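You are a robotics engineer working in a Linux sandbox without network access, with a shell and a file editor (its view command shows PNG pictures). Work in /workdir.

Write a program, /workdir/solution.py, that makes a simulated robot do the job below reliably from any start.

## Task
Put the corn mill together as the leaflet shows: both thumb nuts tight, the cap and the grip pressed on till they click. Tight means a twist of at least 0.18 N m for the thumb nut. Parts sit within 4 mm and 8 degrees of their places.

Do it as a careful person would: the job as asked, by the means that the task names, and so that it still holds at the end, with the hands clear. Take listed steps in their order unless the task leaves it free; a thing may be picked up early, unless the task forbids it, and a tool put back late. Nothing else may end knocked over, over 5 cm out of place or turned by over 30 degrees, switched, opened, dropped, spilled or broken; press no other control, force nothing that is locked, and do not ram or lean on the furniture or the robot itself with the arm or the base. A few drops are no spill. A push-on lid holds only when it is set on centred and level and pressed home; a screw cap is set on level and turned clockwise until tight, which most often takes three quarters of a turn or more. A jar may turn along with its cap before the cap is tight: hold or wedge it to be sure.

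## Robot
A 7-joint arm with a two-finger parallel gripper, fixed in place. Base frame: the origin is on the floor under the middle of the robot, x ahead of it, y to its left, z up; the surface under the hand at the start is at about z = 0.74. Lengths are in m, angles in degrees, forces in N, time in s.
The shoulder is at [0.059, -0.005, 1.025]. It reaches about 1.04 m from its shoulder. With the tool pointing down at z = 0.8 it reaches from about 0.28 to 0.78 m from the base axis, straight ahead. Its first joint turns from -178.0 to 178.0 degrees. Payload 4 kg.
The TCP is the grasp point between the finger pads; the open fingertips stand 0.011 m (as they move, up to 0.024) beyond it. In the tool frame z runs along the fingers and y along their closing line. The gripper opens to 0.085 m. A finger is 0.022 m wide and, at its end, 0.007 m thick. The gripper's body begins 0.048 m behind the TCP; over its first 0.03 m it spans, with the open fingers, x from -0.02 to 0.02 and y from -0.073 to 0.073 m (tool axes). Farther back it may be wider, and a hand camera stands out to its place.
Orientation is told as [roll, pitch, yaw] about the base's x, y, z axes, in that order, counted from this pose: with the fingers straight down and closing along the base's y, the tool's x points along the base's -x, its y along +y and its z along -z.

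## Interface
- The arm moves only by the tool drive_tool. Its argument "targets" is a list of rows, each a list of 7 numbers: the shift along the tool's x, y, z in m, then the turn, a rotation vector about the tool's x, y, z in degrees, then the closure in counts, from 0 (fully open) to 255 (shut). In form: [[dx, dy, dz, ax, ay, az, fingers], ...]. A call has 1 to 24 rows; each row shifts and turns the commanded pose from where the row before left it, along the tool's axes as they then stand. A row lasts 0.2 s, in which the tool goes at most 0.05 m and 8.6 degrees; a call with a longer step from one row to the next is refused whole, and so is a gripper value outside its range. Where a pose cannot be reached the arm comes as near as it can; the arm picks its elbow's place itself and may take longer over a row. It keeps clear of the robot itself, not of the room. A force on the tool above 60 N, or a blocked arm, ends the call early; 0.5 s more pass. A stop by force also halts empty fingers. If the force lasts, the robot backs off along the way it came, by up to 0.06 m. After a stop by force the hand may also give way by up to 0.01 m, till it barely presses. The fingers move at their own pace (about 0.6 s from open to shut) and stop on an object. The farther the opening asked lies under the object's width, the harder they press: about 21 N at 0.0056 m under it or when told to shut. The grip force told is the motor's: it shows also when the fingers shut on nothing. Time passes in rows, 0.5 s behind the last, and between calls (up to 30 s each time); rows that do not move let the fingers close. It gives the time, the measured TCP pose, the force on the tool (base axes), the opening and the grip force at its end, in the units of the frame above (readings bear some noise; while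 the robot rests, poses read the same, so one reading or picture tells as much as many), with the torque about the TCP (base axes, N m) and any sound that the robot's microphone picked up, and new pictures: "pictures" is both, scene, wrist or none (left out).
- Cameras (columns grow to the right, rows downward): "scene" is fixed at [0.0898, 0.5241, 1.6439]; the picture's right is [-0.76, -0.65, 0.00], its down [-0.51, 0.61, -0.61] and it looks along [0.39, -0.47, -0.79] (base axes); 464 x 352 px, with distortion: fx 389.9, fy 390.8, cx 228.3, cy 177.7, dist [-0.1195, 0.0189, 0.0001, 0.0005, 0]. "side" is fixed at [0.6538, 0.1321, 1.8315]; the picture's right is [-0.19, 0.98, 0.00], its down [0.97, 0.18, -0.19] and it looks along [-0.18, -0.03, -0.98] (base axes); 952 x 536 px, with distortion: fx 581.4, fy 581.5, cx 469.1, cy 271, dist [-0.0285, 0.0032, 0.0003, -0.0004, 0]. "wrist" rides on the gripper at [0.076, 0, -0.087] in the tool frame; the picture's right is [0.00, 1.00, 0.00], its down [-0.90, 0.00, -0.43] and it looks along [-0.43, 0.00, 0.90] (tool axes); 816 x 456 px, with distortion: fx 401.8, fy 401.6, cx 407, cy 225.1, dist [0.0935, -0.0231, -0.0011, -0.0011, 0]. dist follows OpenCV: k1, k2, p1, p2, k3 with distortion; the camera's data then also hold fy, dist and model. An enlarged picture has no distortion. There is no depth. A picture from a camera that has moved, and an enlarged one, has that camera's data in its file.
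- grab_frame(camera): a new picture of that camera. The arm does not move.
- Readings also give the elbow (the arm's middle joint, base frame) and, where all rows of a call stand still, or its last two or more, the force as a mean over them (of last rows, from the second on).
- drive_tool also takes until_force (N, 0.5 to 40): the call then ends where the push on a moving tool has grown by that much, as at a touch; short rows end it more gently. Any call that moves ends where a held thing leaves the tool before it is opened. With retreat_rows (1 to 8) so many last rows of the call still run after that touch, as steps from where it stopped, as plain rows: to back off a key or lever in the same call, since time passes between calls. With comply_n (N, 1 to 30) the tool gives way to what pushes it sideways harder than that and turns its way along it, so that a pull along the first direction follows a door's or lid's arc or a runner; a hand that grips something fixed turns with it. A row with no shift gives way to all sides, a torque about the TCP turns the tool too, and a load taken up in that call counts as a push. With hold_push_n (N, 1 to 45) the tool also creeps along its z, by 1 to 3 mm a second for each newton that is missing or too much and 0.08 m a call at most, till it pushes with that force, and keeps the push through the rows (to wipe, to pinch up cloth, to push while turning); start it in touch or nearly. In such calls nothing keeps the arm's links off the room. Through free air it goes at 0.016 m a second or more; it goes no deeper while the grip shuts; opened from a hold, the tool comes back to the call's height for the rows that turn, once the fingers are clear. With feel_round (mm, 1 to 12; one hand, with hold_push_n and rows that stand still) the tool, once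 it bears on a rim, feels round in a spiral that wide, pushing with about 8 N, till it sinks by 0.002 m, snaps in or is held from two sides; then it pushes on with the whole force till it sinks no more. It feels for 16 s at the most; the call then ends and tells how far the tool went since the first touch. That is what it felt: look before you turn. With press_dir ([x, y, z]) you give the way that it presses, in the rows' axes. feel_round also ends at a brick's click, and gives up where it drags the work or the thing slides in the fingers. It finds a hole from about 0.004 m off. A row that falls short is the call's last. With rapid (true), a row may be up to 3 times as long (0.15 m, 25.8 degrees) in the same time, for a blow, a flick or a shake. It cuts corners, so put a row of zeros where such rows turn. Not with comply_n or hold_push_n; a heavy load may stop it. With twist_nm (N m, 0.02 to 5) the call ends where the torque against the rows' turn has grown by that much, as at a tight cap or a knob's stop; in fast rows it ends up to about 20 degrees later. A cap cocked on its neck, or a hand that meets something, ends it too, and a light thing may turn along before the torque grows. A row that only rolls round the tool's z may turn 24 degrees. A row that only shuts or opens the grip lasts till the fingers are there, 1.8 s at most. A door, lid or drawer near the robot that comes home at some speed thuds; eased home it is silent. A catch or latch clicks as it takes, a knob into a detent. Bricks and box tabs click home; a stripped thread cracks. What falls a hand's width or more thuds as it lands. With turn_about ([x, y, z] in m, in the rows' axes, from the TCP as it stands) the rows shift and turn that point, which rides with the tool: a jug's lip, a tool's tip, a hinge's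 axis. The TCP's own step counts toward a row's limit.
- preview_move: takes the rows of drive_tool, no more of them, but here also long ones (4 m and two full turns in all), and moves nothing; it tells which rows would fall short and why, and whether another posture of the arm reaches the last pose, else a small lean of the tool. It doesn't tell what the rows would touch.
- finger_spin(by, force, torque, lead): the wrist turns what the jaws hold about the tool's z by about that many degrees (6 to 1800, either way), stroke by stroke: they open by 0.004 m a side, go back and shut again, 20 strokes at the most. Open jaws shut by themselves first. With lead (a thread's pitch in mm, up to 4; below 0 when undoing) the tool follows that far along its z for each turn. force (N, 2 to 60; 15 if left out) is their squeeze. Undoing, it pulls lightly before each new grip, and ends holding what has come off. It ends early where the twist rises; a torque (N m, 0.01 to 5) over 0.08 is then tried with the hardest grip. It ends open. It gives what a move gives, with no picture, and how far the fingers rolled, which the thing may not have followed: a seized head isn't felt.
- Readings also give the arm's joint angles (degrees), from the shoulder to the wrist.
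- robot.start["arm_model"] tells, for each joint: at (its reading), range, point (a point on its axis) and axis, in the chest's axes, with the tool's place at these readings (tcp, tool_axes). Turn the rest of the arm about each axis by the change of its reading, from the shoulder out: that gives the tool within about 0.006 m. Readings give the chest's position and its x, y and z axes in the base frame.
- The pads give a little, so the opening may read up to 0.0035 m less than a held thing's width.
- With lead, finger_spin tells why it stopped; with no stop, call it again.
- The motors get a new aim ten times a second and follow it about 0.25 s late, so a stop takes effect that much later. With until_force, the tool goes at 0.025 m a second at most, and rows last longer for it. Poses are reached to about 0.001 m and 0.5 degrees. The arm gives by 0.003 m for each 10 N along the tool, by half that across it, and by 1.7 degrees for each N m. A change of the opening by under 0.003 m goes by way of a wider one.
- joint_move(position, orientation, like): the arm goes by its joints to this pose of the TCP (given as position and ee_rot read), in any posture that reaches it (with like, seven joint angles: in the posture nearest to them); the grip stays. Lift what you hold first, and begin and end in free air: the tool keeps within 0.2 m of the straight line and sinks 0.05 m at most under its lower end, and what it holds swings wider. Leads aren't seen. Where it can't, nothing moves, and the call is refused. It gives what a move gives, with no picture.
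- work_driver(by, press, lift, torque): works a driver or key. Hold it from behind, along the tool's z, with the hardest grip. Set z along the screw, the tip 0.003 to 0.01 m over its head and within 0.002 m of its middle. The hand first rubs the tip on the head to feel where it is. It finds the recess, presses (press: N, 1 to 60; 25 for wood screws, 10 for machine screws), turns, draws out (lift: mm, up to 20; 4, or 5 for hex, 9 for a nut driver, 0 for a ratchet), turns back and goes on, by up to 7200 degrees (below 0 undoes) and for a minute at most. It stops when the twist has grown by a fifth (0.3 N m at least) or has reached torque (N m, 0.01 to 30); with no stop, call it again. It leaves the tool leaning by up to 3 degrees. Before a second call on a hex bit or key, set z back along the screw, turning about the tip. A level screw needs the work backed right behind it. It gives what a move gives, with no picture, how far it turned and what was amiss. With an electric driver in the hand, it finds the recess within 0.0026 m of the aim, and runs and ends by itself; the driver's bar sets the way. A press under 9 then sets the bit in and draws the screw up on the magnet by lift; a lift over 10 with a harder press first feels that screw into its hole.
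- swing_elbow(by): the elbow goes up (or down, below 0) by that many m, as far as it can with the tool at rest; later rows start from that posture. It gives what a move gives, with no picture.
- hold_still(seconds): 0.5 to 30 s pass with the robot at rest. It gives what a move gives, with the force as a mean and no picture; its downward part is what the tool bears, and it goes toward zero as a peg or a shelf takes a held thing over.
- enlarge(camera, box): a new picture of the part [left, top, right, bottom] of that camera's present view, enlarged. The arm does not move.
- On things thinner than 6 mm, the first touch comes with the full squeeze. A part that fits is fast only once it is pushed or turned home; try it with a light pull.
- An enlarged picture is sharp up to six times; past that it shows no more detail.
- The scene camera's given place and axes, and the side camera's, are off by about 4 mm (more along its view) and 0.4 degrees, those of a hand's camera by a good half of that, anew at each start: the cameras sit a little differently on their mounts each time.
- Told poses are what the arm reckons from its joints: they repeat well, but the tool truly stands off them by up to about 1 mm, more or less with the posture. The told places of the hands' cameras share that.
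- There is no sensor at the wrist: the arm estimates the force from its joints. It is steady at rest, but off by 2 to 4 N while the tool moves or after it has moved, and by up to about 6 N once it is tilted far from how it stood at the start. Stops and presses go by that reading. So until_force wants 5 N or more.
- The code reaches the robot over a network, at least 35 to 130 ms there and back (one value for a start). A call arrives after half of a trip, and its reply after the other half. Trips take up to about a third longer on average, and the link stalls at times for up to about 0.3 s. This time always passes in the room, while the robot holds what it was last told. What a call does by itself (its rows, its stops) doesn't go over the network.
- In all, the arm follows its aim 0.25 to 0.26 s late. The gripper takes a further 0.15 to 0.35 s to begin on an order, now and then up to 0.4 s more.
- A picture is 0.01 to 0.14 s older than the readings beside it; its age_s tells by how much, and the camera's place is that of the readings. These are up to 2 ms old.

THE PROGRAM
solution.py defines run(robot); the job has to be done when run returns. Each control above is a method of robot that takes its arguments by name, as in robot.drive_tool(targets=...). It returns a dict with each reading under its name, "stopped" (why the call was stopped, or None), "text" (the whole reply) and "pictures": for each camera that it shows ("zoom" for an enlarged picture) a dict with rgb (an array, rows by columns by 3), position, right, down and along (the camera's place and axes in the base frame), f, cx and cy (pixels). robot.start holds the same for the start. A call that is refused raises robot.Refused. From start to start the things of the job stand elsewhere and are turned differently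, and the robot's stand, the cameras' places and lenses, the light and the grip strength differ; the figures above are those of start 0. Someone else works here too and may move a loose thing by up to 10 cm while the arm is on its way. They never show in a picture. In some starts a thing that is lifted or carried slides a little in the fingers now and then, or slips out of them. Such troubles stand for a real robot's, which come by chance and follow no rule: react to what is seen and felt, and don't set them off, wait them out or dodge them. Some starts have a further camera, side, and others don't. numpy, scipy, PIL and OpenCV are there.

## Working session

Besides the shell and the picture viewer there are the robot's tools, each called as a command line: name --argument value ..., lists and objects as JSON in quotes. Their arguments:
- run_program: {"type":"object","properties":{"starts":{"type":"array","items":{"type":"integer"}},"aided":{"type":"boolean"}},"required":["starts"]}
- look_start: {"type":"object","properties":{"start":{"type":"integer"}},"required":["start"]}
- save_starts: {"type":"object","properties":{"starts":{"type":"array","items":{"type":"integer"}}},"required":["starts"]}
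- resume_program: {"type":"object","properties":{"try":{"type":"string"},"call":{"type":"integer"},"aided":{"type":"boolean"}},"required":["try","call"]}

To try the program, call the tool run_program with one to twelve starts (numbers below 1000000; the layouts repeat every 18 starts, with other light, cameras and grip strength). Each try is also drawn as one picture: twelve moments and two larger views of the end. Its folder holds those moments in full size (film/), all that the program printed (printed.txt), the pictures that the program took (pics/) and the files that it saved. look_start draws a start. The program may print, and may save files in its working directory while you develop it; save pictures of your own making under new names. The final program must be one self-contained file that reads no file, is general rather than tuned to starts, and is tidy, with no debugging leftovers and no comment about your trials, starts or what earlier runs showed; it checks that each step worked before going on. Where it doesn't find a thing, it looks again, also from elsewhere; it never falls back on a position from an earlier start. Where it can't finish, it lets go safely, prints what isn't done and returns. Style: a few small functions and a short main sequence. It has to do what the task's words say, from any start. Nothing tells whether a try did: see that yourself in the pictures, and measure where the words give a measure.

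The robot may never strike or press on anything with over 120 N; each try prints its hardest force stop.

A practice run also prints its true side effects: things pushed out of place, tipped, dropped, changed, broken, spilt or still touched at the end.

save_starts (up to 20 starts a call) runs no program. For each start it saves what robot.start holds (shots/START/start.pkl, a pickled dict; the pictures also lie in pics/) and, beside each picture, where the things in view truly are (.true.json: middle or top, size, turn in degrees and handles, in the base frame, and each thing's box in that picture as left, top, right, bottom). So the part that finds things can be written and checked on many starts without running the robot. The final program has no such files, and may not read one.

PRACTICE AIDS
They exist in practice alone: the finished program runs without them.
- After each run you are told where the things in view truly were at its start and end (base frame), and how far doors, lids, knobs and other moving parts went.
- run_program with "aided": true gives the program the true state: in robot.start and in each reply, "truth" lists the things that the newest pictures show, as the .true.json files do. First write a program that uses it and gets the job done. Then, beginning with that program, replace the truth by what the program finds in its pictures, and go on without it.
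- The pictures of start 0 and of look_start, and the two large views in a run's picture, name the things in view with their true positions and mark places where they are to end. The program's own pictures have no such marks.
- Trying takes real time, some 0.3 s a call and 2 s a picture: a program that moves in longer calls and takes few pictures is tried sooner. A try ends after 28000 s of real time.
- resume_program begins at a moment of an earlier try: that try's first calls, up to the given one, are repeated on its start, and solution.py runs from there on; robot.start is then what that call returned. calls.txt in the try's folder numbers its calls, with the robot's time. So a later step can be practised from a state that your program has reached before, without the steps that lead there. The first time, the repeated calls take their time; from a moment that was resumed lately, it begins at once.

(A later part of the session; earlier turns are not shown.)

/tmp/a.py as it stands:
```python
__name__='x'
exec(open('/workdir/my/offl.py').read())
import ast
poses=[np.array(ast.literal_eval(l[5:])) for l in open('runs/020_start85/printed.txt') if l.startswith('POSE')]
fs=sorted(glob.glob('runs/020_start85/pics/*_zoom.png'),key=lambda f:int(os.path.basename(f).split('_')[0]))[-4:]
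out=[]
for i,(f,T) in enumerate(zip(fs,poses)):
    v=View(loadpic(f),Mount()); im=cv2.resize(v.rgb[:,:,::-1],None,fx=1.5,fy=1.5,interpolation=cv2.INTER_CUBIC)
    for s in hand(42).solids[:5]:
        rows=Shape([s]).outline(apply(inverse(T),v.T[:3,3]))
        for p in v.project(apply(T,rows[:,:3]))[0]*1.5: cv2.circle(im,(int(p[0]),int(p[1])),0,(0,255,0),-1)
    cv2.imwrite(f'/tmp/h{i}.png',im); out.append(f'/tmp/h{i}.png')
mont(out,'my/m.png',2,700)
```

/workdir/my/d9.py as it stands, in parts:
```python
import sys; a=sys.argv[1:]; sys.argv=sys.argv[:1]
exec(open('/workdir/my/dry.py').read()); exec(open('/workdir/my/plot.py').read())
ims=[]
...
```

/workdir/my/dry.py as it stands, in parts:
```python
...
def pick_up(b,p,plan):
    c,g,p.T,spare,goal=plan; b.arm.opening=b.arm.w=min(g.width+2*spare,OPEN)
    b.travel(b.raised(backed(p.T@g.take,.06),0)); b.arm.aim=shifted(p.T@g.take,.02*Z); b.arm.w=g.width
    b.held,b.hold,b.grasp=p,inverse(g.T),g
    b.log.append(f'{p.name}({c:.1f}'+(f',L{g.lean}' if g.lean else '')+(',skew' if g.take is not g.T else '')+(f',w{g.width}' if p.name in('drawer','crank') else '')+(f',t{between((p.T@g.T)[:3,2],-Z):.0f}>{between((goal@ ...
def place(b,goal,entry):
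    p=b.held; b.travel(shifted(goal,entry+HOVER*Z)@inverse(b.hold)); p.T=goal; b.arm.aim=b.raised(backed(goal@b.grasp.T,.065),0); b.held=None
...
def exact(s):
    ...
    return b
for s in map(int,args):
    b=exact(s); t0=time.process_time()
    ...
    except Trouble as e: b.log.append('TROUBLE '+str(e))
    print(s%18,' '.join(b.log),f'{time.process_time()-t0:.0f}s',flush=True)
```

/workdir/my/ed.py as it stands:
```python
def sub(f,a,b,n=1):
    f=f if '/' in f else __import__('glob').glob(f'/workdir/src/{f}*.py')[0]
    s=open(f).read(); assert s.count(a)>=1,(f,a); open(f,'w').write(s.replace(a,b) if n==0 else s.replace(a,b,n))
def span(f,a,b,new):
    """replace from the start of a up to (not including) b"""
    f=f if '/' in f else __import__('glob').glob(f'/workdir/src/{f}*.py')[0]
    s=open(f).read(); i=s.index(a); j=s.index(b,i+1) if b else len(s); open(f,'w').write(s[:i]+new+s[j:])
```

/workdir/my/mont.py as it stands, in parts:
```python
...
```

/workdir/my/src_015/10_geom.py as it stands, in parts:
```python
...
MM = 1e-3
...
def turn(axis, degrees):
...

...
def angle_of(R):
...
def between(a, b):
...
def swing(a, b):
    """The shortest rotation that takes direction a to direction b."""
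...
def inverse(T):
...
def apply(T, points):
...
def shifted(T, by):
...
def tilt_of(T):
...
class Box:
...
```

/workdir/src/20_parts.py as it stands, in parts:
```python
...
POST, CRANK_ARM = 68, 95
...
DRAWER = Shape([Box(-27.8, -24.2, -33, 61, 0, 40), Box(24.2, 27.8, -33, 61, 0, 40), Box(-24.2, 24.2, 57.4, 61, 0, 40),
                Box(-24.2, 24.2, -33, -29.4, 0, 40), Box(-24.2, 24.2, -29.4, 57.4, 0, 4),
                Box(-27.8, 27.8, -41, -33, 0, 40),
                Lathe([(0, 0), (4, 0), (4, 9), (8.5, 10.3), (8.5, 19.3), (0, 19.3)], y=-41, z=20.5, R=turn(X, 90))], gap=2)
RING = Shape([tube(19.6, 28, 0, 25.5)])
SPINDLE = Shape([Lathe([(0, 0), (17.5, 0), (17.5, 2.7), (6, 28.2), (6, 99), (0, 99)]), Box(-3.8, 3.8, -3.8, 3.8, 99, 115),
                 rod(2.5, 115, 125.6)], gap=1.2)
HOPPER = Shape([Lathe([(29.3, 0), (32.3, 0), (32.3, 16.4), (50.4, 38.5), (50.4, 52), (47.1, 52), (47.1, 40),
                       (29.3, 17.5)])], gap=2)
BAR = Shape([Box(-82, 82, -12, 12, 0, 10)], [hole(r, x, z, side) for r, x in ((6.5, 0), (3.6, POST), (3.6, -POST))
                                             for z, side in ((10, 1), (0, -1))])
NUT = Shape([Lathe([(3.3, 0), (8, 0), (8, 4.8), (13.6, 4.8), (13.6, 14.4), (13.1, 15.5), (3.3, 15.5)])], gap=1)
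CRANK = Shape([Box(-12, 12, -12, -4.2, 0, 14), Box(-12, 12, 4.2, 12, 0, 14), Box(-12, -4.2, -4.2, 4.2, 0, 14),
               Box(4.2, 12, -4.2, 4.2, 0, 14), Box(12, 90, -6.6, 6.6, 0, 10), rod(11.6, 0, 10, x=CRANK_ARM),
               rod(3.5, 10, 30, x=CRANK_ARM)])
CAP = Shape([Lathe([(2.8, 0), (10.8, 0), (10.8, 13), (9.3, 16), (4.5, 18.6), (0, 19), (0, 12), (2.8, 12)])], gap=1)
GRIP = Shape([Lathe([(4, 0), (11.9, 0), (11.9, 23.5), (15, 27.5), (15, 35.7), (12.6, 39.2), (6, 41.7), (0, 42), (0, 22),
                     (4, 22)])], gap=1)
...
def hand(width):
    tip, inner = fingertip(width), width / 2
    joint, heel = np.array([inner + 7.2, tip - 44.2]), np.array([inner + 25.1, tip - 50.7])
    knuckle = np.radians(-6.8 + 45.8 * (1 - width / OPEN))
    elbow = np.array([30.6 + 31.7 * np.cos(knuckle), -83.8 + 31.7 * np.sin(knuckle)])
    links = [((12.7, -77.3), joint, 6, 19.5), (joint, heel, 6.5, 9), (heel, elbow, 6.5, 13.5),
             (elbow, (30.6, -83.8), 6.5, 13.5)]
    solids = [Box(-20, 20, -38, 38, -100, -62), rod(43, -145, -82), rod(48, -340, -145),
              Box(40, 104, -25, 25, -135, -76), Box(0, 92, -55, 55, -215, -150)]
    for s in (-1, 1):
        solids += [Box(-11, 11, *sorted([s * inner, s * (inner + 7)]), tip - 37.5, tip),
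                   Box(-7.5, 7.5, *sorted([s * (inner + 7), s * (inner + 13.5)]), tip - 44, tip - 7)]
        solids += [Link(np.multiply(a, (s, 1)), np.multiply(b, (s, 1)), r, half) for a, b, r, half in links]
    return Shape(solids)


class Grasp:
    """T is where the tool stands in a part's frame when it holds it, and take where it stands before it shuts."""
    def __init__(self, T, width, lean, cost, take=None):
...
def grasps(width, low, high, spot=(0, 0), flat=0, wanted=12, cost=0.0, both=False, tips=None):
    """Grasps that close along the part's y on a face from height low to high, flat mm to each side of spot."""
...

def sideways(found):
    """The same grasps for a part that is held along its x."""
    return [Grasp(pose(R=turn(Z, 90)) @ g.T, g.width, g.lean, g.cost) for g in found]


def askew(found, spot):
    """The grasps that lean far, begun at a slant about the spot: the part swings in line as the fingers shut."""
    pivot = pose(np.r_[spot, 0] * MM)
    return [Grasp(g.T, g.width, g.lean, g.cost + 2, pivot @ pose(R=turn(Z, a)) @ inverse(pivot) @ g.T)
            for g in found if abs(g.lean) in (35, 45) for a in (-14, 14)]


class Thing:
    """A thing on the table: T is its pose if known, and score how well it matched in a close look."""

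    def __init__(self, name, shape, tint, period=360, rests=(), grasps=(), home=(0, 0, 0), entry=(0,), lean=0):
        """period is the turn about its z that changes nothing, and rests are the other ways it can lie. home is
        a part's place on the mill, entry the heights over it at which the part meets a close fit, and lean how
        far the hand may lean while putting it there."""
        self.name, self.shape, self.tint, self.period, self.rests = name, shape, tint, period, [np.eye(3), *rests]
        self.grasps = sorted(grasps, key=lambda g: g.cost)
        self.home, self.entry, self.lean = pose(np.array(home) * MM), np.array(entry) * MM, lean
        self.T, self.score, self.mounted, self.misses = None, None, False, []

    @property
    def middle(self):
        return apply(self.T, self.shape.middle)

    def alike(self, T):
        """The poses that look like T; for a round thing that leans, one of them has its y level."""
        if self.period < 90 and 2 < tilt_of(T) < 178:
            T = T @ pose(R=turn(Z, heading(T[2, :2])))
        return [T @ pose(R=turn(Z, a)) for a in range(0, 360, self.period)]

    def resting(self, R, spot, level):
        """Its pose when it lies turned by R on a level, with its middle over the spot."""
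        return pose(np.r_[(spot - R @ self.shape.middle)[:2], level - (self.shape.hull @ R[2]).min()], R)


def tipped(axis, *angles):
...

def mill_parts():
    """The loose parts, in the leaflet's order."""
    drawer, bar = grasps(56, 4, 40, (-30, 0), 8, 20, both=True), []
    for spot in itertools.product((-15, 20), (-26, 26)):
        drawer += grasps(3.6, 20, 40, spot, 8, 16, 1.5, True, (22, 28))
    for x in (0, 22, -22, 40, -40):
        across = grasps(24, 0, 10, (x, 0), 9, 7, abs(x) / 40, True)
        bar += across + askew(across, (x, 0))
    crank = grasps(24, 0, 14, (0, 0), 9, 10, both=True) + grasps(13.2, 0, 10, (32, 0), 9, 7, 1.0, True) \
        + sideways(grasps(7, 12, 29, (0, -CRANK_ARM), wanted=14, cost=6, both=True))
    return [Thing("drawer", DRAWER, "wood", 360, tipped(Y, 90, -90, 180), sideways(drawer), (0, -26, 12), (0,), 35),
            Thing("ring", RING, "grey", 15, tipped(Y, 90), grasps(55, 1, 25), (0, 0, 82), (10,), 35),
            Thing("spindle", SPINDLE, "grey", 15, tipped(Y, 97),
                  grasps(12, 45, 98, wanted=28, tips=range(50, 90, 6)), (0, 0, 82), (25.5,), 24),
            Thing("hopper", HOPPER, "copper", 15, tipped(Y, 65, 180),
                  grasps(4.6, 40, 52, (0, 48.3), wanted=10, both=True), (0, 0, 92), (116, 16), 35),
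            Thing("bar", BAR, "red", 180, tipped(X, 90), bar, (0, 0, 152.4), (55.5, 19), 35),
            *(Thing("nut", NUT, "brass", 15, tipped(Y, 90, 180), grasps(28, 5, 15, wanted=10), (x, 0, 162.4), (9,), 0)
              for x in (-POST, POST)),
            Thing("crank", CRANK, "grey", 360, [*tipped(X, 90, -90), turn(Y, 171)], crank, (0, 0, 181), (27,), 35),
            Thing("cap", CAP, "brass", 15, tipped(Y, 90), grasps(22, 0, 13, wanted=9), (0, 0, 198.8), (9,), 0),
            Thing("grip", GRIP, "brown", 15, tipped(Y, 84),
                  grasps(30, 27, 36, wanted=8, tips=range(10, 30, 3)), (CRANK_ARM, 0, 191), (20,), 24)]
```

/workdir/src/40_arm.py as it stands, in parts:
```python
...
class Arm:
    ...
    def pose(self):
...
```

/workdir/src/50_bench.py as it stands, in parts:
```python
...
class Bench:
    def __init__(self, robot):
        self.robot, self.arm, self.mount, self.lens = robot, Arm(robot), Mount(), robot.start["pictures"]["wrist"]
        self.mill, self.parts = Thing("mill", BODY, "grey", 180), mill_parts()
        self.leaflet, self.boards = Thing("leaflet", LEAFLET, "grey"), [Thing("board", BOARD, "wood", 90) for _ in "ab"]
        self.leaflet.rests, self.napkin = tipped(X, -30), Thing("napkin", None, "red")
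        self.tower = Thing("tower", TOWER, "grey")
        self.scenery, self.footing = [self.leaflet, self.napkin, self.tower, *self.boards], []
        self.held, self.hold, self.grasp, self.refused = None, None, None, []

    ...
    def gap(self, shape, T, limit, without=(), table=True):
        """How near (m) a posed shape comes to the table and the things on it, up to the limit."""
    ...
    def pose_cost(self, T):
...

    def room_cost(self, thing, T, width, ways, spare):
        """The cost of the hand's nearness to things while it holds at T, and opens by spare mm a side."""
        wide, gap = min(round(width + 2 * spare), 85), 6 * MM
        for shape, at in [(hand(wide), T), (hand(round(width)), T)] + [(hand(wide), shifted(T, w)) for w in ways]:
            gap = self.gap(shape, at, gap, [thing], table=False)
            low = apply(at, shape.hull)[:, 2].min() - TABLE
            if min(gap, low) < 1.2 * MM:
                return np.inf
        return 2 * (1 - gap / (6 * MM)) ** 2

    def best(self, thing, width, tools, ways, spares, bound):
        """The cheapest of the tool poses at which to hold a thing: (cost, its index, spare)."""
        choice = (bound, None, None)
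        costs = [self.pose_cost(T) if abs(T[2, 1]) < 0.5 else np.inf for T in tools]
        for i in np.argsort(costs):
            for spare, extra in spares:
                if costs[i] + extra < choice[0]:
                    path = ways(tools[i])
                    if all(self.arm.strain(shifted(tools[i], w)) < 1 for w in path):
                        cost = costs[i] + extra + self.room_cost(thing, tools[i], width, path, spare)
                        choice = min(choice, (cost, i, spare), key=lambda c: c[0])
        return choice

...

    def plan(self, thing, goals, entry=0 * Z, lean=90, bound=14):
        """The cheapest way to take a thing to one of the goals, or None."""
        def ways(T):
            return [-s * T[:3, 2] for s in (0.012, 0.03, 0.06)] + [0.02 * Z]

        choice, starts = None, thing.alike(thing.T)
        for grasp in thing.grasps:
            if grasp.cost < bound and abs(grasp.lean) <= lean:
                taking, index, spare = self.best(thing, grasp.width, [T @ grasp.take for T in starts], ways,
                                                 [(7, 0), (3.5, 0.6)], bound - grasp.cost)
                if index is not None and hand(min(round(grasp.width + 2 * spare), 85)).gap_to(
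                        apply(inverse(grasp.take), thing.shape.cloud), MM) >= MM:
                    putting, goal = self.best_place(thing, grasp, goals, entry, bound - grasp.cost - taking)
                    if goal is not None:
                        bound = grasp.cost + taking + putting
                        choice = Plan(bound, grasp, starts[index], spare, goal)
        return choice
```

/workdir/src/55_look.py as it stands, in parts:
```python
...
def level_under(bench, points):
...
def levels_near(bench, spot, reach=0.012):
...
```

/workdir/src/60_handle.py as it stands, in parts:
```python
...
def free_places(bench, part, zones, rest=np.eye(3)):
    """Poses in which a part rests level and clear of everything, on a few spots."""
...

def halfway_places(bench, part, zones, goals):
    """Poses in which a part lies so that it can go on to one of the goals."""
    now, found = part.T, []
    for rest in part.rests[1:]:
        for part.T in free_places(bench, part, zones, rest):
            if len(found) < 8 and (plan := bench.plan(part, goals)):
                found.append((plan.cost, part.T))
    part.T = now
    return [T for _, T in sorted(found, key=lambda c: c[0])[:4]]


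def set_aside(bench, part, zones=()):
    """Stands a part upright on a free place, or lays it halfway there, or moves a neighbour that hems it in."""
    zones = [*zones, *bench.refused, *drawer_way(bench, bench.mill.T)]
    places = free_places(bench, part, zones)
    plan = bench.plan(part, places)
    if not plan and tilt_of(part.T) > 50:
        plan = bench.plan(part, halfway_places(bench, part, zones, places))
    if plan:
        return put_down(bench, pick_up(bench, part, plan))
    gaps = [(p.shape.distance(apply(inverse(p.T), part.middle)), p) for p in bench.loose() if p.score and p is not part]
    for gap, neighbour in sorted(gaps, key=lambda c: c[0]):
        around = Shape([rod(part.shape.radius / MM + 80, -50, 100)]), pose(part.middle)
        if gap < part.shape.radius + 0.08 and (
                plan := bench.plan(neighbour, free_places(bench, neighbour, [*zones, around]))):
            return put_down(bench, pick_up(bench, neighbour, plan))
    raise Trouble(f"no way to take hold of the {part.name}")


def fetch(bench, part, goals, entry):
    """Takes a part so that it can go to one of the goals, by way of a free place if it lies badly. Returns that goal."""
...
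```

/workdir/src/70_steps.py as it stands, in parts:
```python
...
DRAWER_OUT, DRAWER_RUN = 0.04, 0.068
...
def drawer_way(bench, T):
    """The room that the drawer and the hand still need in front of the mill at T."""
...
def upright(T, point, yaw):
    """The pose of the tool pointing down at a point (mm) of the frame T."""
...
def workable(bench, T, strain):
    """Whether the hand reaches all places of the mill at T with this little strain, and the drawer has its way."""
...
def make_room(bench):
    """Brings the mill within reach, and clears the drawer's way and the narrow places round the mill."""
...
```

View /workdir/my/m.png

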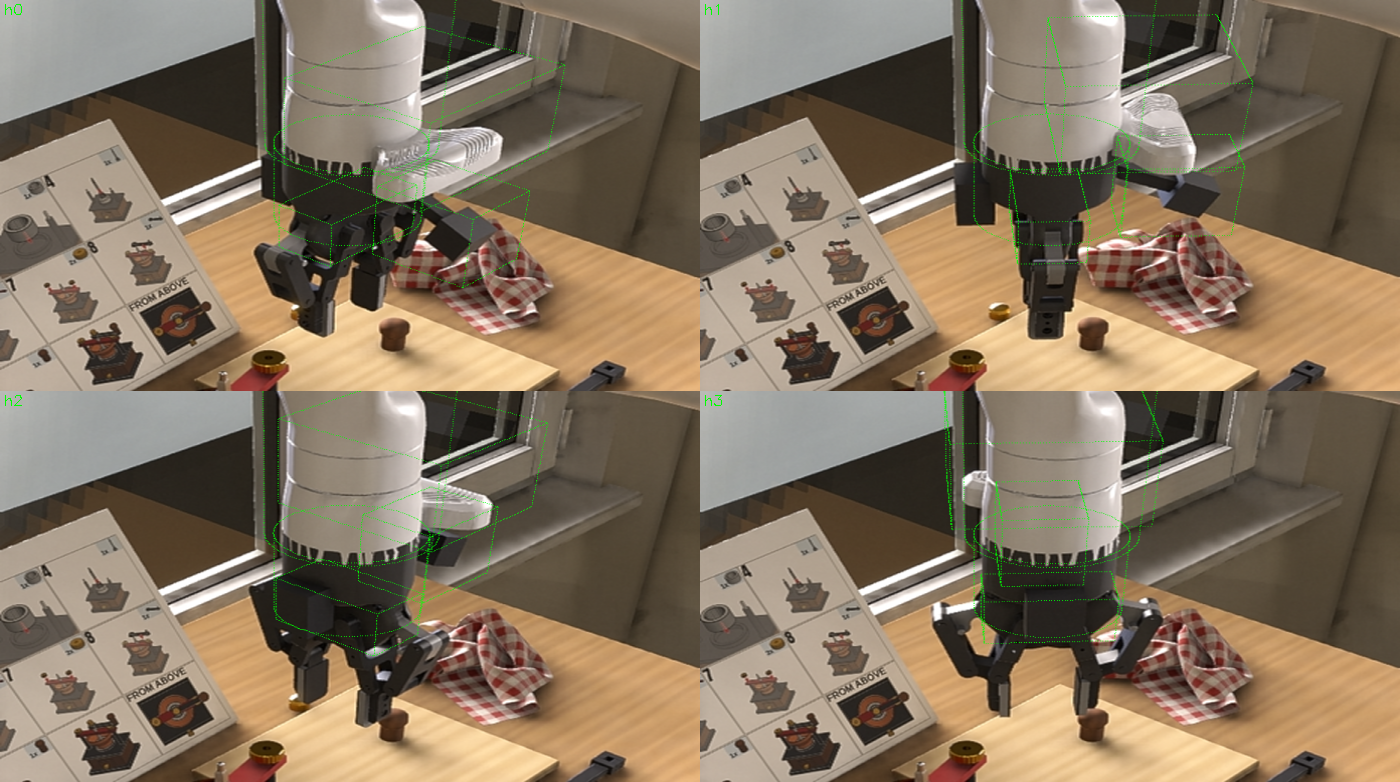

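```bash
cd /workdir && python3 - <<'E'
import sys; sys.path.insert(0,'my')
from ed import *
sub('20',"Box(40, 104, -25, 25, -135, -76), Box(0, 92, -55, 55, -215, -150)]","Box(-60, 0, -19, 19, -135, -85), Box(40, 104, -25, 25, -135, -76), Box(0, 92, -55, 55, -215, -150)]")
E
sed -i 's/solids\[:5\]/solids[3:5]/' /tmp/a.py; python3 /tmp/a.py
```

```text
(no output)
```

View /workdir/my/m.png

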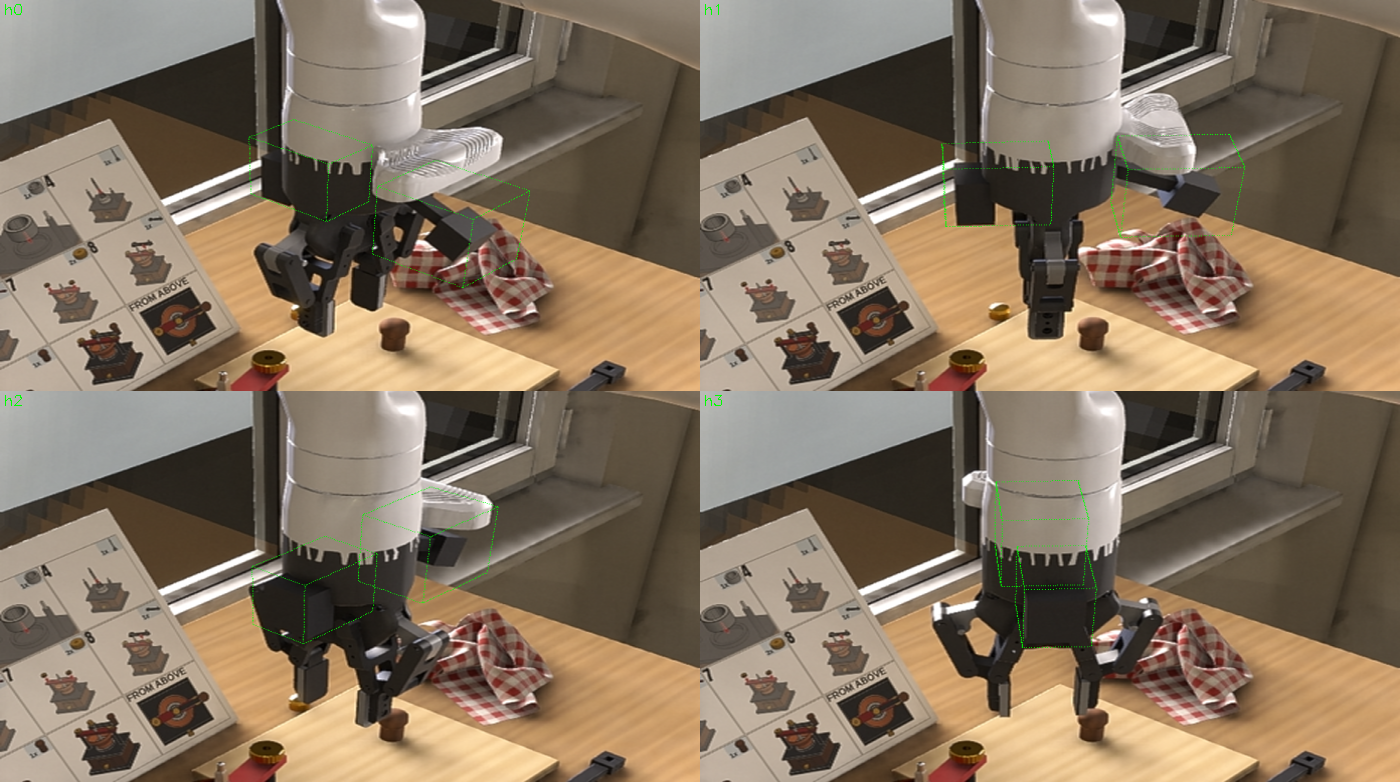

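```bash
cd /workdir; for r in 74 78 89; do echo "=== $r"; grep -B3 -A7 TROUBLE runs/019_start$r/log.txt | cut -c1-150; done; python3 my/zt.py 3 460 019_start76:240,286,292 019_start86:302,316,106
```

```text
=== 74
[292]  pushed -0.4
[295] == ring cpu 53 q [2.5, 51.0, 7.6, 58.2, -6.1, 71.1, -2.9]
[304] pick ring cost 0.9 lean 0 seen 0.85/0.83 [-0.   0.   0.1]
[317] TROUBLE the fingers met something on their way to the ring
[350] inspect ring: ring 0.81 at [ 0.459 -0.385  0.74 ] tilt 0
[360] pick ring cost 0.9 lean 0 seen 0.86/0.81 [ 0.2 -0.3  0.1]
[384]  hold 0.83 0.83 w 55.6 [ 0.6 -0.  -0.3] [ 0.1 -0.4  0. ]
[384]  base 0.81 [-0.2  0.1  0.1]
[393]  down [ 0.2 -0.4  0.5]
[398]  confirm 0.88 [0.5 0.3 0.3] 0.5
[398] == spindle cpu 63 q [-9.7, 35.7, -16.5, 82.2, 10.2, 63.8, 104.2]
=== 78
[261] == ring cpu 46 q [5.1, 46.2, 21.2, 70.3, -17.0, 66.4, -57.2]
[270] pick ring cost 0.9 lean 0 seen 0.61/0.72 [0.8 1.5 0.3]
[281]  width 0.0
[281] TROUBLE the fingers did not shut on the ring as they should
[318] inspect ring: ring 0.67 at [0.537 0.28  0.752] tilt 0
[329] pick ring cost 0.9 lean 0 seen 0.63/0.67 [0.9 1.1 0.2]
[343]  hold 0.87 0.87 w 55.9 [ 0.9  0.1 -0.8] [ 0.  -0.4  0. ]
[343]  base 0.73 [-0.   0.6  0.1]
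[353]  down [0.8 0.  0.6]
[357]  confirm 0.84 [ 0.4 -0.6  0.5] 0.3
[357] == spindle cpu 61 q [13.3, 39.6, 14.6, 73.5, -9.8, 68.3, -117.2]
--
[391] == hopper cpu 61 q [13.8, 36.0, 16.5, 68.9, -10.3, 75.9, -116.8]
[397] pick hopper cost 1.8 lean 35 seen 0.90/0.90 [ 0.1 -0.4 -0.2]
[413]  hold 0.32 0.93 w 3.7 [-6.6 -0.1 -2.1] [-0.6 -1.8 -0.2]
[413] TROUBLE the hopper has slid in the fingers
[421]  hold 0.92 0.92 w 3.7 [ 0.  0. -0.] [-0.   0.1 -0. ]
[429]  down [ 0.2 -0.9  0.9]
[434]  put 0.63 [ 0.1 -1.   0.3]
[439] inspect hopper: hopper 0.89 at [0.549 0.271 0.752] tilt 0
[446] pick hopper cost 1.1 lean 24 seen 0.58/0.89 [ 1.4 -2.1  0.6]
[462]  hold 0.88 0.88 w 5.6 [ 2.2 -0.1 -2.4] [-0.9 -0.   0.1]
[462]  base 0.72 [-0.1 -0.2 -0. ]
=== 89
[1052]  hold 0.80 0.80 w 24.1 [ 0. -0.  0.] [-0.  -0.1  0. ]
[1052]  base 0.75 [-0.4  0.8 -0. ]
[1060]  down [ 0.5  0.7 17. ]
[1062] TROUBLE the crank does not go down into its place
[1067]  hold 0.80 0.80 w 24.1 [-0.7  0.   0.1] [-0.1  1.4 -0. ]
[1072]  down [ 0.1  0.3 -0.6]
[1076]  put 0.79 [-0.   0.8 -0. ]
[1115] mill 0.71 at [0.6452 0.0748 0.74  ] -87.5 [0, 0]
[1132]  pinch 7.8
[1140] pick crank cost 0.2 lean 0 seen 0.79/0.76 [ 0.1 -0.   0. ]
[1158]  hold 0.82 0.82 w 24.1 [0.4 0.  0.5] [ 0.  -0.8 -0.2]
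['175_zoom.png', '211_zoom.png', '214_zoom.png', '198_zoom.png', '207_zoom.png', '068_zoom.png']
```

View /workdir/my/m.png

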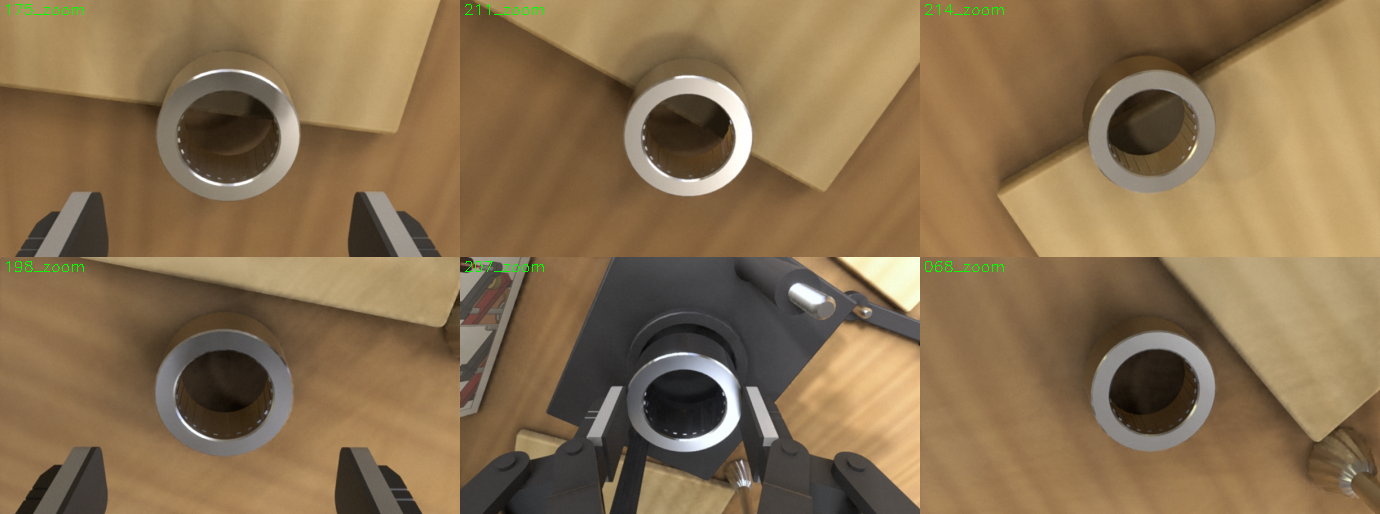

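```bash
cd /workdir && grep -A40 "== crank" runs/019_start89/log.txt | cut -c1-120; grep -h -A8 "== crank" runs/019_start{73,74,76,77,78,79,83,87}/log.txt | grep -E "pinch|down" | cut -c1-80 | tr '\n' ';'; python3 my/zt.py 3 460 019_start89:1000,1020,1052,1158
```

```text
[949] == crank cpu 59 q [-15.7, 46.2, -40.2, 55.2, 27.9, 86.4, -22.3]
[965]  pinch 10.0
[970]  pinch 7.8
[979] pick crank cost 0.4 lean 0 seen 0.77/0.76 [-0.   0.3 -0.1]
[997]  hold 0.77 0.77 w 24.1 [-0.9  0.   0.1] [ 0.  -0.7 -0.2]
[997]  base 0.72 [-0.4  1.  -0.1]
[1007]  down [ 0.1  0.  17.5]
[1009]  hold 0.80 0.80 w 24.1 [-0.2 -0.   0.2] [ 0.  -0.1 -0.1]
[1009]  base 0.73 [-0.5  0.8 -0. ]
[1019]  down [-0.2 -0.  17.3]
[1021]  hold 0.81 0.81 w 24.1 [-0.  -0.   0.1] [-0.  -0.2 -0. ]
[1021]  base 0.73 [-0.2  0.9 -0. ]
[1028]  down [-0.4 -0.1 17. ]
[1030]  hold 0.80 0.80 w 24.1 [-0.1  0.   0.1] [ 0.   0.1 -0. ]
[1030]  base 0.72 [-0.2  0.6 -0. ]
[1039]  down [ 0.2 -0.1 17. ]
[1041]  hold 0.80 0.80 w 24.1 [ 0.   0.  -0.1] [ 0.  -0.1  0. ]
[1041]  base 0.71 [-0.1  0.7 -0. ]
[1050]  down [ 1.1  0.6 26.9]
[1052]  hold 0.80 0.80 w 24.1 [ 0. -0.  0.] [-0.  -0.1  0. ]
[1052]  base 0.75 [-0.4  0.8 -0. ]
[1060]  down [ 0.5  0.7 17. ]
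[1062] TROUBLE the crank does not go down into its place
[1067]  hold 0.80 0.80 w 24.1 [-0.7  0.   0.1] [-0.1  1.4 -0. ]
[1072]  down [ 0.1  0.3 -0.6]
[1076]  put 0.79 [-0.   0.8 -0. ]
[1115] mill 0.71 at [0.6452 0.0748 0.74  ] -87.5 [0, 0]
[1132]  pinch 7.8
[1140] pick crank cost 0.2 lean 0 seen 0.79/0.76 [ 0.1 -0.   0. ]
[1158]  hold 0.82 0.82 w 24.1 [0.4 0.  0.5] [ 0.  -0.8 -0.2]
[1158]  base 0.71 [ 0.1  0.8 -0.1]
[1172]  down [-0.  -0.8  1.2]
[1176]  confirm 0.65 [ 1.6 -0.7  0.3] 0.6
[1176] == cap cpu 67 q [2.9, 41.7, -9.7, 51.9, 5.9, 87.0, 81.7]
[1181]  crank 0.77 [ 0.2 -1.   0.3] [-0.1  3.9 -0.4]
[1185] pick cap cost 0.5 lean 0 seen 0.92/0.87 [ 0.2 -0.3  0.1]
[1203]  hold 0.88 0.88 w 21.5 [-0.7 -0.1 -0.6] [-0.   0.4 -0. ]
[1203]  base 0.77 [ 0.4 -0.9  0. ]
[1211]  down [ 0.7 -0.7  0.1]
[1212]  press [ 0.9 -0.8 -0. ] [0.0, 1.9, 3.6] False
[1212]  press [ 1.1 -0.7 -0.1] [-0.8, 1.8, 5.0] False
[962]  pinch 7.7;[1003]  down [ 0.6 -0.2  1.9];[1072]  pinch 7.7;[1109]  down [ 0.6 -0.4  1.2];[972]  pinch 7.6;[1011]  down [-0.4  0.6  1. ];[887]  pinch 7.5;[919]  down [0.5 0.5 0.9];[1032]  pinch 7.8;[1068]  down [0.9 0.4 2.6];[1022]  pinch 7.6;[1063]  down [0.3 0.1 1.2];[970]  pinch 7.6;[1005]  down [0.3 0.4 0.8];[1067]  pinch 7.7;[1103]  down [ 0.2 -0.2  2.5];['474_zoom.png', '495_zoom.png', '523_zoom.png', '596_zoom.png']
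```

View /workdir/my/m.png

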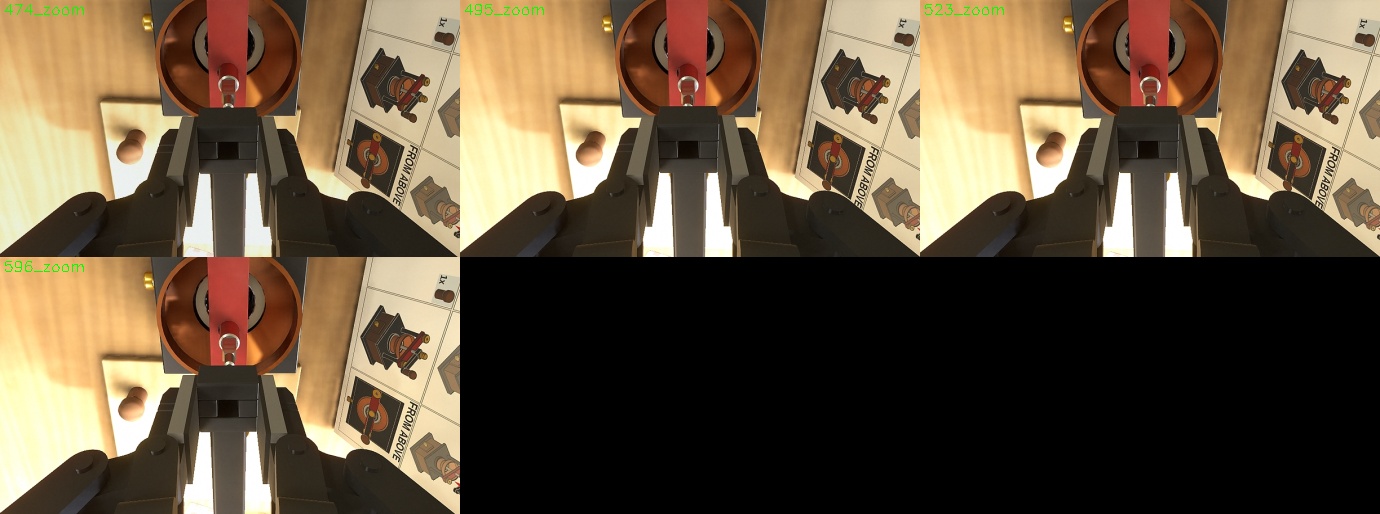

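```bash
cd /workdir && cp -r src my/src_019 && python3 - <<'E'
import sys; sys.path.insert(0,'my')
from ed import *
span('20','def sideways(found):','def askew','''def turned(found, R, about=(0, 0, 0), lean=None):
    """The same grasps, turned about a point (mm) of the part; lean then tells from which side they come."""
    pivot = pose(np.array(about) * MM)
    return [Grasp(pivot @ pose(R=R) @ inverse(pivot) @ g.T, g.width, lean or g.lean, g.cost) for g in found]


def all_round(found, about):
    """The grasps, and the same from below."""
    return found + turned(found, turn(Y, 180), about, 180)


''')
span('20','    def __init__(self, name, shape, tint','    @property','''    def __init__(self, name, shape, tint, period=360, rests=(), grasps=(), home=(0, 0, 0), entry=(0,), lean=0, rocks=()):
        """period is the turn about its z that changes nothing, rests are the other ways it can lie, and rocks
        the ways from which it settles upright. home is a part's place on the mill, entry the heights over it at
        which the part meets a close fit, and lean how far the hand may lean while putting it there."""
        self.name, self.shape, self.tint, self.period, self.rests = name, shape, tint, period, [np.eye(3), *rests]
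        self.grasps, self.rocks = sorted(grasps, key=lambda g: g.cost), rocks
        self.home, self.entry, self.lean = pose(np.array(home) * MM), np.array(entry) * MM, lean
        self.T, self.score, self.mounted, self.misses = None, None, False, []

''')
span('20','def mill_parts():',None,'''def edgewise(thickness, half, x):
    """Grasps across the thickness of a part that lies on either of its long sides."""
    found = grasps(thickness, -half, half, (x, 0), 9, 9, both=True)
    return [Grasp(pose(thickness / 2 * MM * Z) @ g.T, g.width, 90, g.cost)
            for a in (90, -90) for g in turned(found, turn(X, a))]


def mill_parts():
    """The loose parts, in the leaflet's order."""
    drawer, bar = all_round(grasps(56, 4, 40, (-30, 0), 8, 20, both=True), (-30, 0, 22)), edgewise(10, 12, 22)
    for spot in itertools.product((-15, 20), (-26, 26)):
        drawer += grasps(3.6, 20, 40, spot, 8, 16, 1.5, True, (22, 28))
    drawer = turned(drawer + edgewise(40, 28, -25), turn(Z, 90))
    for x in (0, 22, -22, 40, -40):
        across = grasps(24, 0, 10, (x, 0), 9, 7, abs(x) / 40, True)
        bar += across + askew(across, (x, 0))
    crank = all_round(grasps(24, 0, 14, (0, 0), 9, 10, both=True), (0, 0, 7)) + edgewise(10, 6.6, 32) \\
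        + all_round(grasps(13.2, 0, 10, (32, 0), 9, 7, 1.0, True), (32, 0, 5))
    hopper = grasps(4.6, 40, 52, (0, 48.3), wanted=10, both=True) \\
        + turned(grasps(64.6, 0, 16, wanted=10), turn(Y, 180), (0, 0, 8), 180)
    nut = all_round(grasps(28, 5, 15, wanted=10), (0, 0, 10))
    return [Thing("drawer", DRAWER, "wood", 360, [*tipped(Y, 90, -90, 180), turn(X, -90)], drawer, (0, -26, 12), (0,), 35,
                  tipped(Y, 48, -48)),
            Thing("ring", RING, "grey", 15, tipped(Y, 90), grasps(55, 1, 25), (0, 0, 82), (10,), 35),
            Thing("spindle", SPINDLE, "grey", 15, tipped(Y, 97),
                  grasps(12, 45, 98, wanted=28, tips=range(50, 90, 6)), (0, 0, 82), (25.5,), 24),
            Thing("hopper", HOPPER, "copper", 15, tipped(Y, 65, 180), hopper, (0, 0, 92), (116, 16), 35),
            Thing("bar", BAR, "red", 180, tipped(X, 90), bar, (0, 0, 152.4), (55.5, 19), 35, tipped(X, 52)),
            *(Thing("nut", NUT, "brass", 15, tipped(Y, 90, 180), nut, (x, 0, 162.4), (9,), 0) for x in (-POST, POST)),
            Thing("crank", CRANK, "grey", 360, [*tipped(X, 90, -90), *tipped(Y, 171, -90)], crank, (0, 0, 181), (27,), 35,
                  tipped(X, 48, -48)),
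            Thing("cap", CAP, "brass", 15, tipped(Y, 90), grasps(22, 0, 13, wanted=9), (0, 0, 198.8), (9,), 0),
            Thing("grip", GRIP, "brown", 15, tipped(Y, 84),
                  grasps(30, 27, 36, wanted=8, tips=range(10, 30, 3)), (CRANK_ARM, 0, 191), (20,), 24)]

''')
sub('50',"def plan(self, thing, goals, entry=0 * Z, lean=90, bound=14):","def plan(self, thing, goals, entry=0 * Z, lean=180, bound=14):")
sub('50',"        costs = [self.pose_cost(T) if abs(T[2, 1]) < 0.5 else np.inf for T in tools]",
"        costs = [self.pose_cost(T) + self.bump_cost(T) if abs(T[2, 1]) < (0.7 if thing.rocks else 0.5) else np.inf\n                 for T in tools]")
sub('50',"    def room_cost(",'''    def bump_cost(self, T):
        """The cost of a pose like one in which a grasp has failed before."""
        return 2.5 * sum(np.linalg.norm(T[:3, 3] - B[:3, 3]) < 0.02 and angle_of(inverse(T) @ B) < 25 for B in self.bumps)

    def room_cost(''')
sub('50',"self.held, self.hold, self.grasp, self.refused = None, None, None, []","self.held, self.hold, self.grasp, self.refused, self.bumps = None, None, None, [], []")
span('60','def halfway_places','    gaps = [','''def halfway_places(bench, part, zones, goals, rests):
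    """Poses in which a part lies in one of these ways so that it can go on to one of the goals."""
    now, places = part.T, []
    for rest in rests:
        found = []
        for part.T in free_places(bench, part, zones, rest):
            if len(found) < 8 and (plan := bench.plan(part, goals)):
                found.append((plan.cost, part.T))
        places += [T for _, T in sorted(found, key=lambda c: c[0])[:4]]
    part.T = now
    return places


def way_up(bench, part, zones):
    """The plan that stands a part upright on a free place, or else brings it a step nearer to that."""
    places = free_places(bench, part, zones)
    plan = bench.plan(part, places)
    if plan or tilt_of(part.T) < 20:
        return plan
    places += [T for R in part.rocks for T in free_places(bench, part, zones, R)]
    lying = min(part.rests, key=lambda R: between(R[2], part.T[2, :3]))
    for rests in (part.rests[1:], [lying], []):
        if plan := bench.plan(part, places):
            return plan
        places = halfway_places(bench, part, zones, places, rests)


def set_aside(bench, part, zones=()):
    """Stands a part upright on a free place, or lays it halfway there, or moves a neighbour that hems it in."""
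    zones = [*zones, *bench.refused, *drawer_way(bench, bench.mill.T)]
    if plan := way_up(bench, part, zones):
        return put_down(bench, pick_up(bench, part, plan))
''')
E
cat > my/flip.py <<'E'
# can the planner recover each part from each rest?
import sys; a=sys.argv[1:]; sys.argv=sys.argv[:1]
exec(open('/workdir/my/dry.py').read().split('for s in map(int,args)')[0])
def put_down(b,goal):
    p=b.held; b.log[-1]+=f'*{tilt_of(goal):.0f}'; place(b,goal,0*Z)
    if any(between(R[2],goal[2,:3])<3 for R in p.rocks):
        p.T=p.resting(swing(goal[:3,2],Z)@goal[:3,:3],p.middle,levels_near(b,p.middle)[0])
luck=np.random.default_rng(int(a[0]))
for idx in map(int,a[2:] or (0,1,2,3,4,5,7,8,9)):
  for r in range(1,len(mill_parts()[idx].rests)):
    b=exact(int(a[0])); 
    if not workable(b,b.mill.T,.75): make_room(b)
    b.log=[]
    for p in b.parts[:idx]: p.T=b.mill.T@p.home; p.mounted=True
    p=b.parts[idx]; t0=time.process_time()
    while True:
        spot=np.r_[b.mill.T[:2,3]+luck.uniform(-.3,.3,2),0]
        T=p.resting(turn(Z,luck.uniform(0,360))@p.rests[r],spot,levels_near(b,spot)[0])
        if .38<np.linalg.norm(spot)<.75 and b.gap(p.shape,T,.01,[p,*b.boards],False)>=.01 and np.ptp(level_under(b,apply(T,p.shape.hull)))==0: break
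    p.T=T
    try:
        out=-b.mill.T[:3,1]
        if p.name=='drawer': make_room(b); goals,e=[shifted(b.mill.T@p.home,DRAWER_OUT*out+2*MM*Z)],DRAWER_RUN*out
        else: goals,e=p.alike(b.mill.T@p.home),p.entry[0]*Z
        g=fetch(b,p,goals,e); place(b,g,e)
    except Trouble as e: b.log.append('TROUBLE '+str(e))
    print(int(a[0])%18,p.name,r,f'tilt {tilt_of(T):.0f} at',spot[:2].round(2),f'mill {np.linalg.norm(spot[:2]-b.mill.T[:2,3]):.2f}:',' '.join(b.log),f'{time.process_time()-t0:.0f}s',flush=True)
E
export OMP_NUM_THREADS=1 OPENBLAS_NUM_THREADS=1; (timeout 560 python3 my/flip.py 18 x > /tmp/f1.txt 2>&1 &) ; timeout 560 python3 my/flip.py 21 x > /tmp/f2.txt 2>&1; cat /tmp/f1.txt /tmp/f2.txt
```

```text
0 drawer 1 tilt 90 at [ 0.41 -0.01] mill 0.25: drawer(1.7,L90,w40,t0>42)*48 drawer(0.2,w56) 12s
0 drawer 2 tilt 90 at [0.35 0.25] mill 0.32: drawer(1.5,L90,w40,t0>42)*48 drawer(0.2,w56)*0 drawer(0.2,w56) 19s
3 drawer 1 tilt 90 at [ 0.3  -0.35] mill 0.26: ['nut'] nut(0.1)*0 drawer(1.5,L90,w40,t0>42)*48 drawer(0.2,w56)*0 drawer(0.2,w56)*0 drawer(0.2,w56)*0 drawer(0.2,w56)*0 TROUBLE no grasp takes the drawer to its place 17s
3 drawer 2 tilt 90 at [ 0.37 -0.63] mill 0.27: ['nut'] nut(0.1)*0 drawer(1.5,L90,w40,t0>42)*48 drawer(0.2,w56)*0 drawer(0.2,w56) 10s
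3 drawer 3 tilt 180 at [ 0.51 -0.21] mill 0.22: ['nut'] nut(0.1)*0 drawer(4.6,L180,w56,t35>55)*90 drawer(4.4,L-45,w56,t45>45)*0 drawer(0.2,w56) 312s
3 drawer 4 tilt 90 at [ 0.5  -0.18] mill 0.26: ['nut'] nut(0.1)*0 drawer(4.5,L-45,w56,t45>45)*0 drawer(0.2,w56) 17s
3 ring 1 tilt 90 at [ 0.33 -0.48] mill 0.23: ring(2.6,L-75,t15>15)*90 ring(4.4,L45,t45>45)*0 ring(0.9) 47s
3 spindle 1 tilt 97 at [ 0.39 -0.62] mill 0.25: spindle(5.0,L-90,t7>7)*97 spindle(7.5,L-45,t52>45)*0 spindle(0.3) 21s
3 hopper 1 tilt 65 at [ 0.44 -0.17] mill 0.28: hopper(2.1,L-24,t41>24) 1s
```

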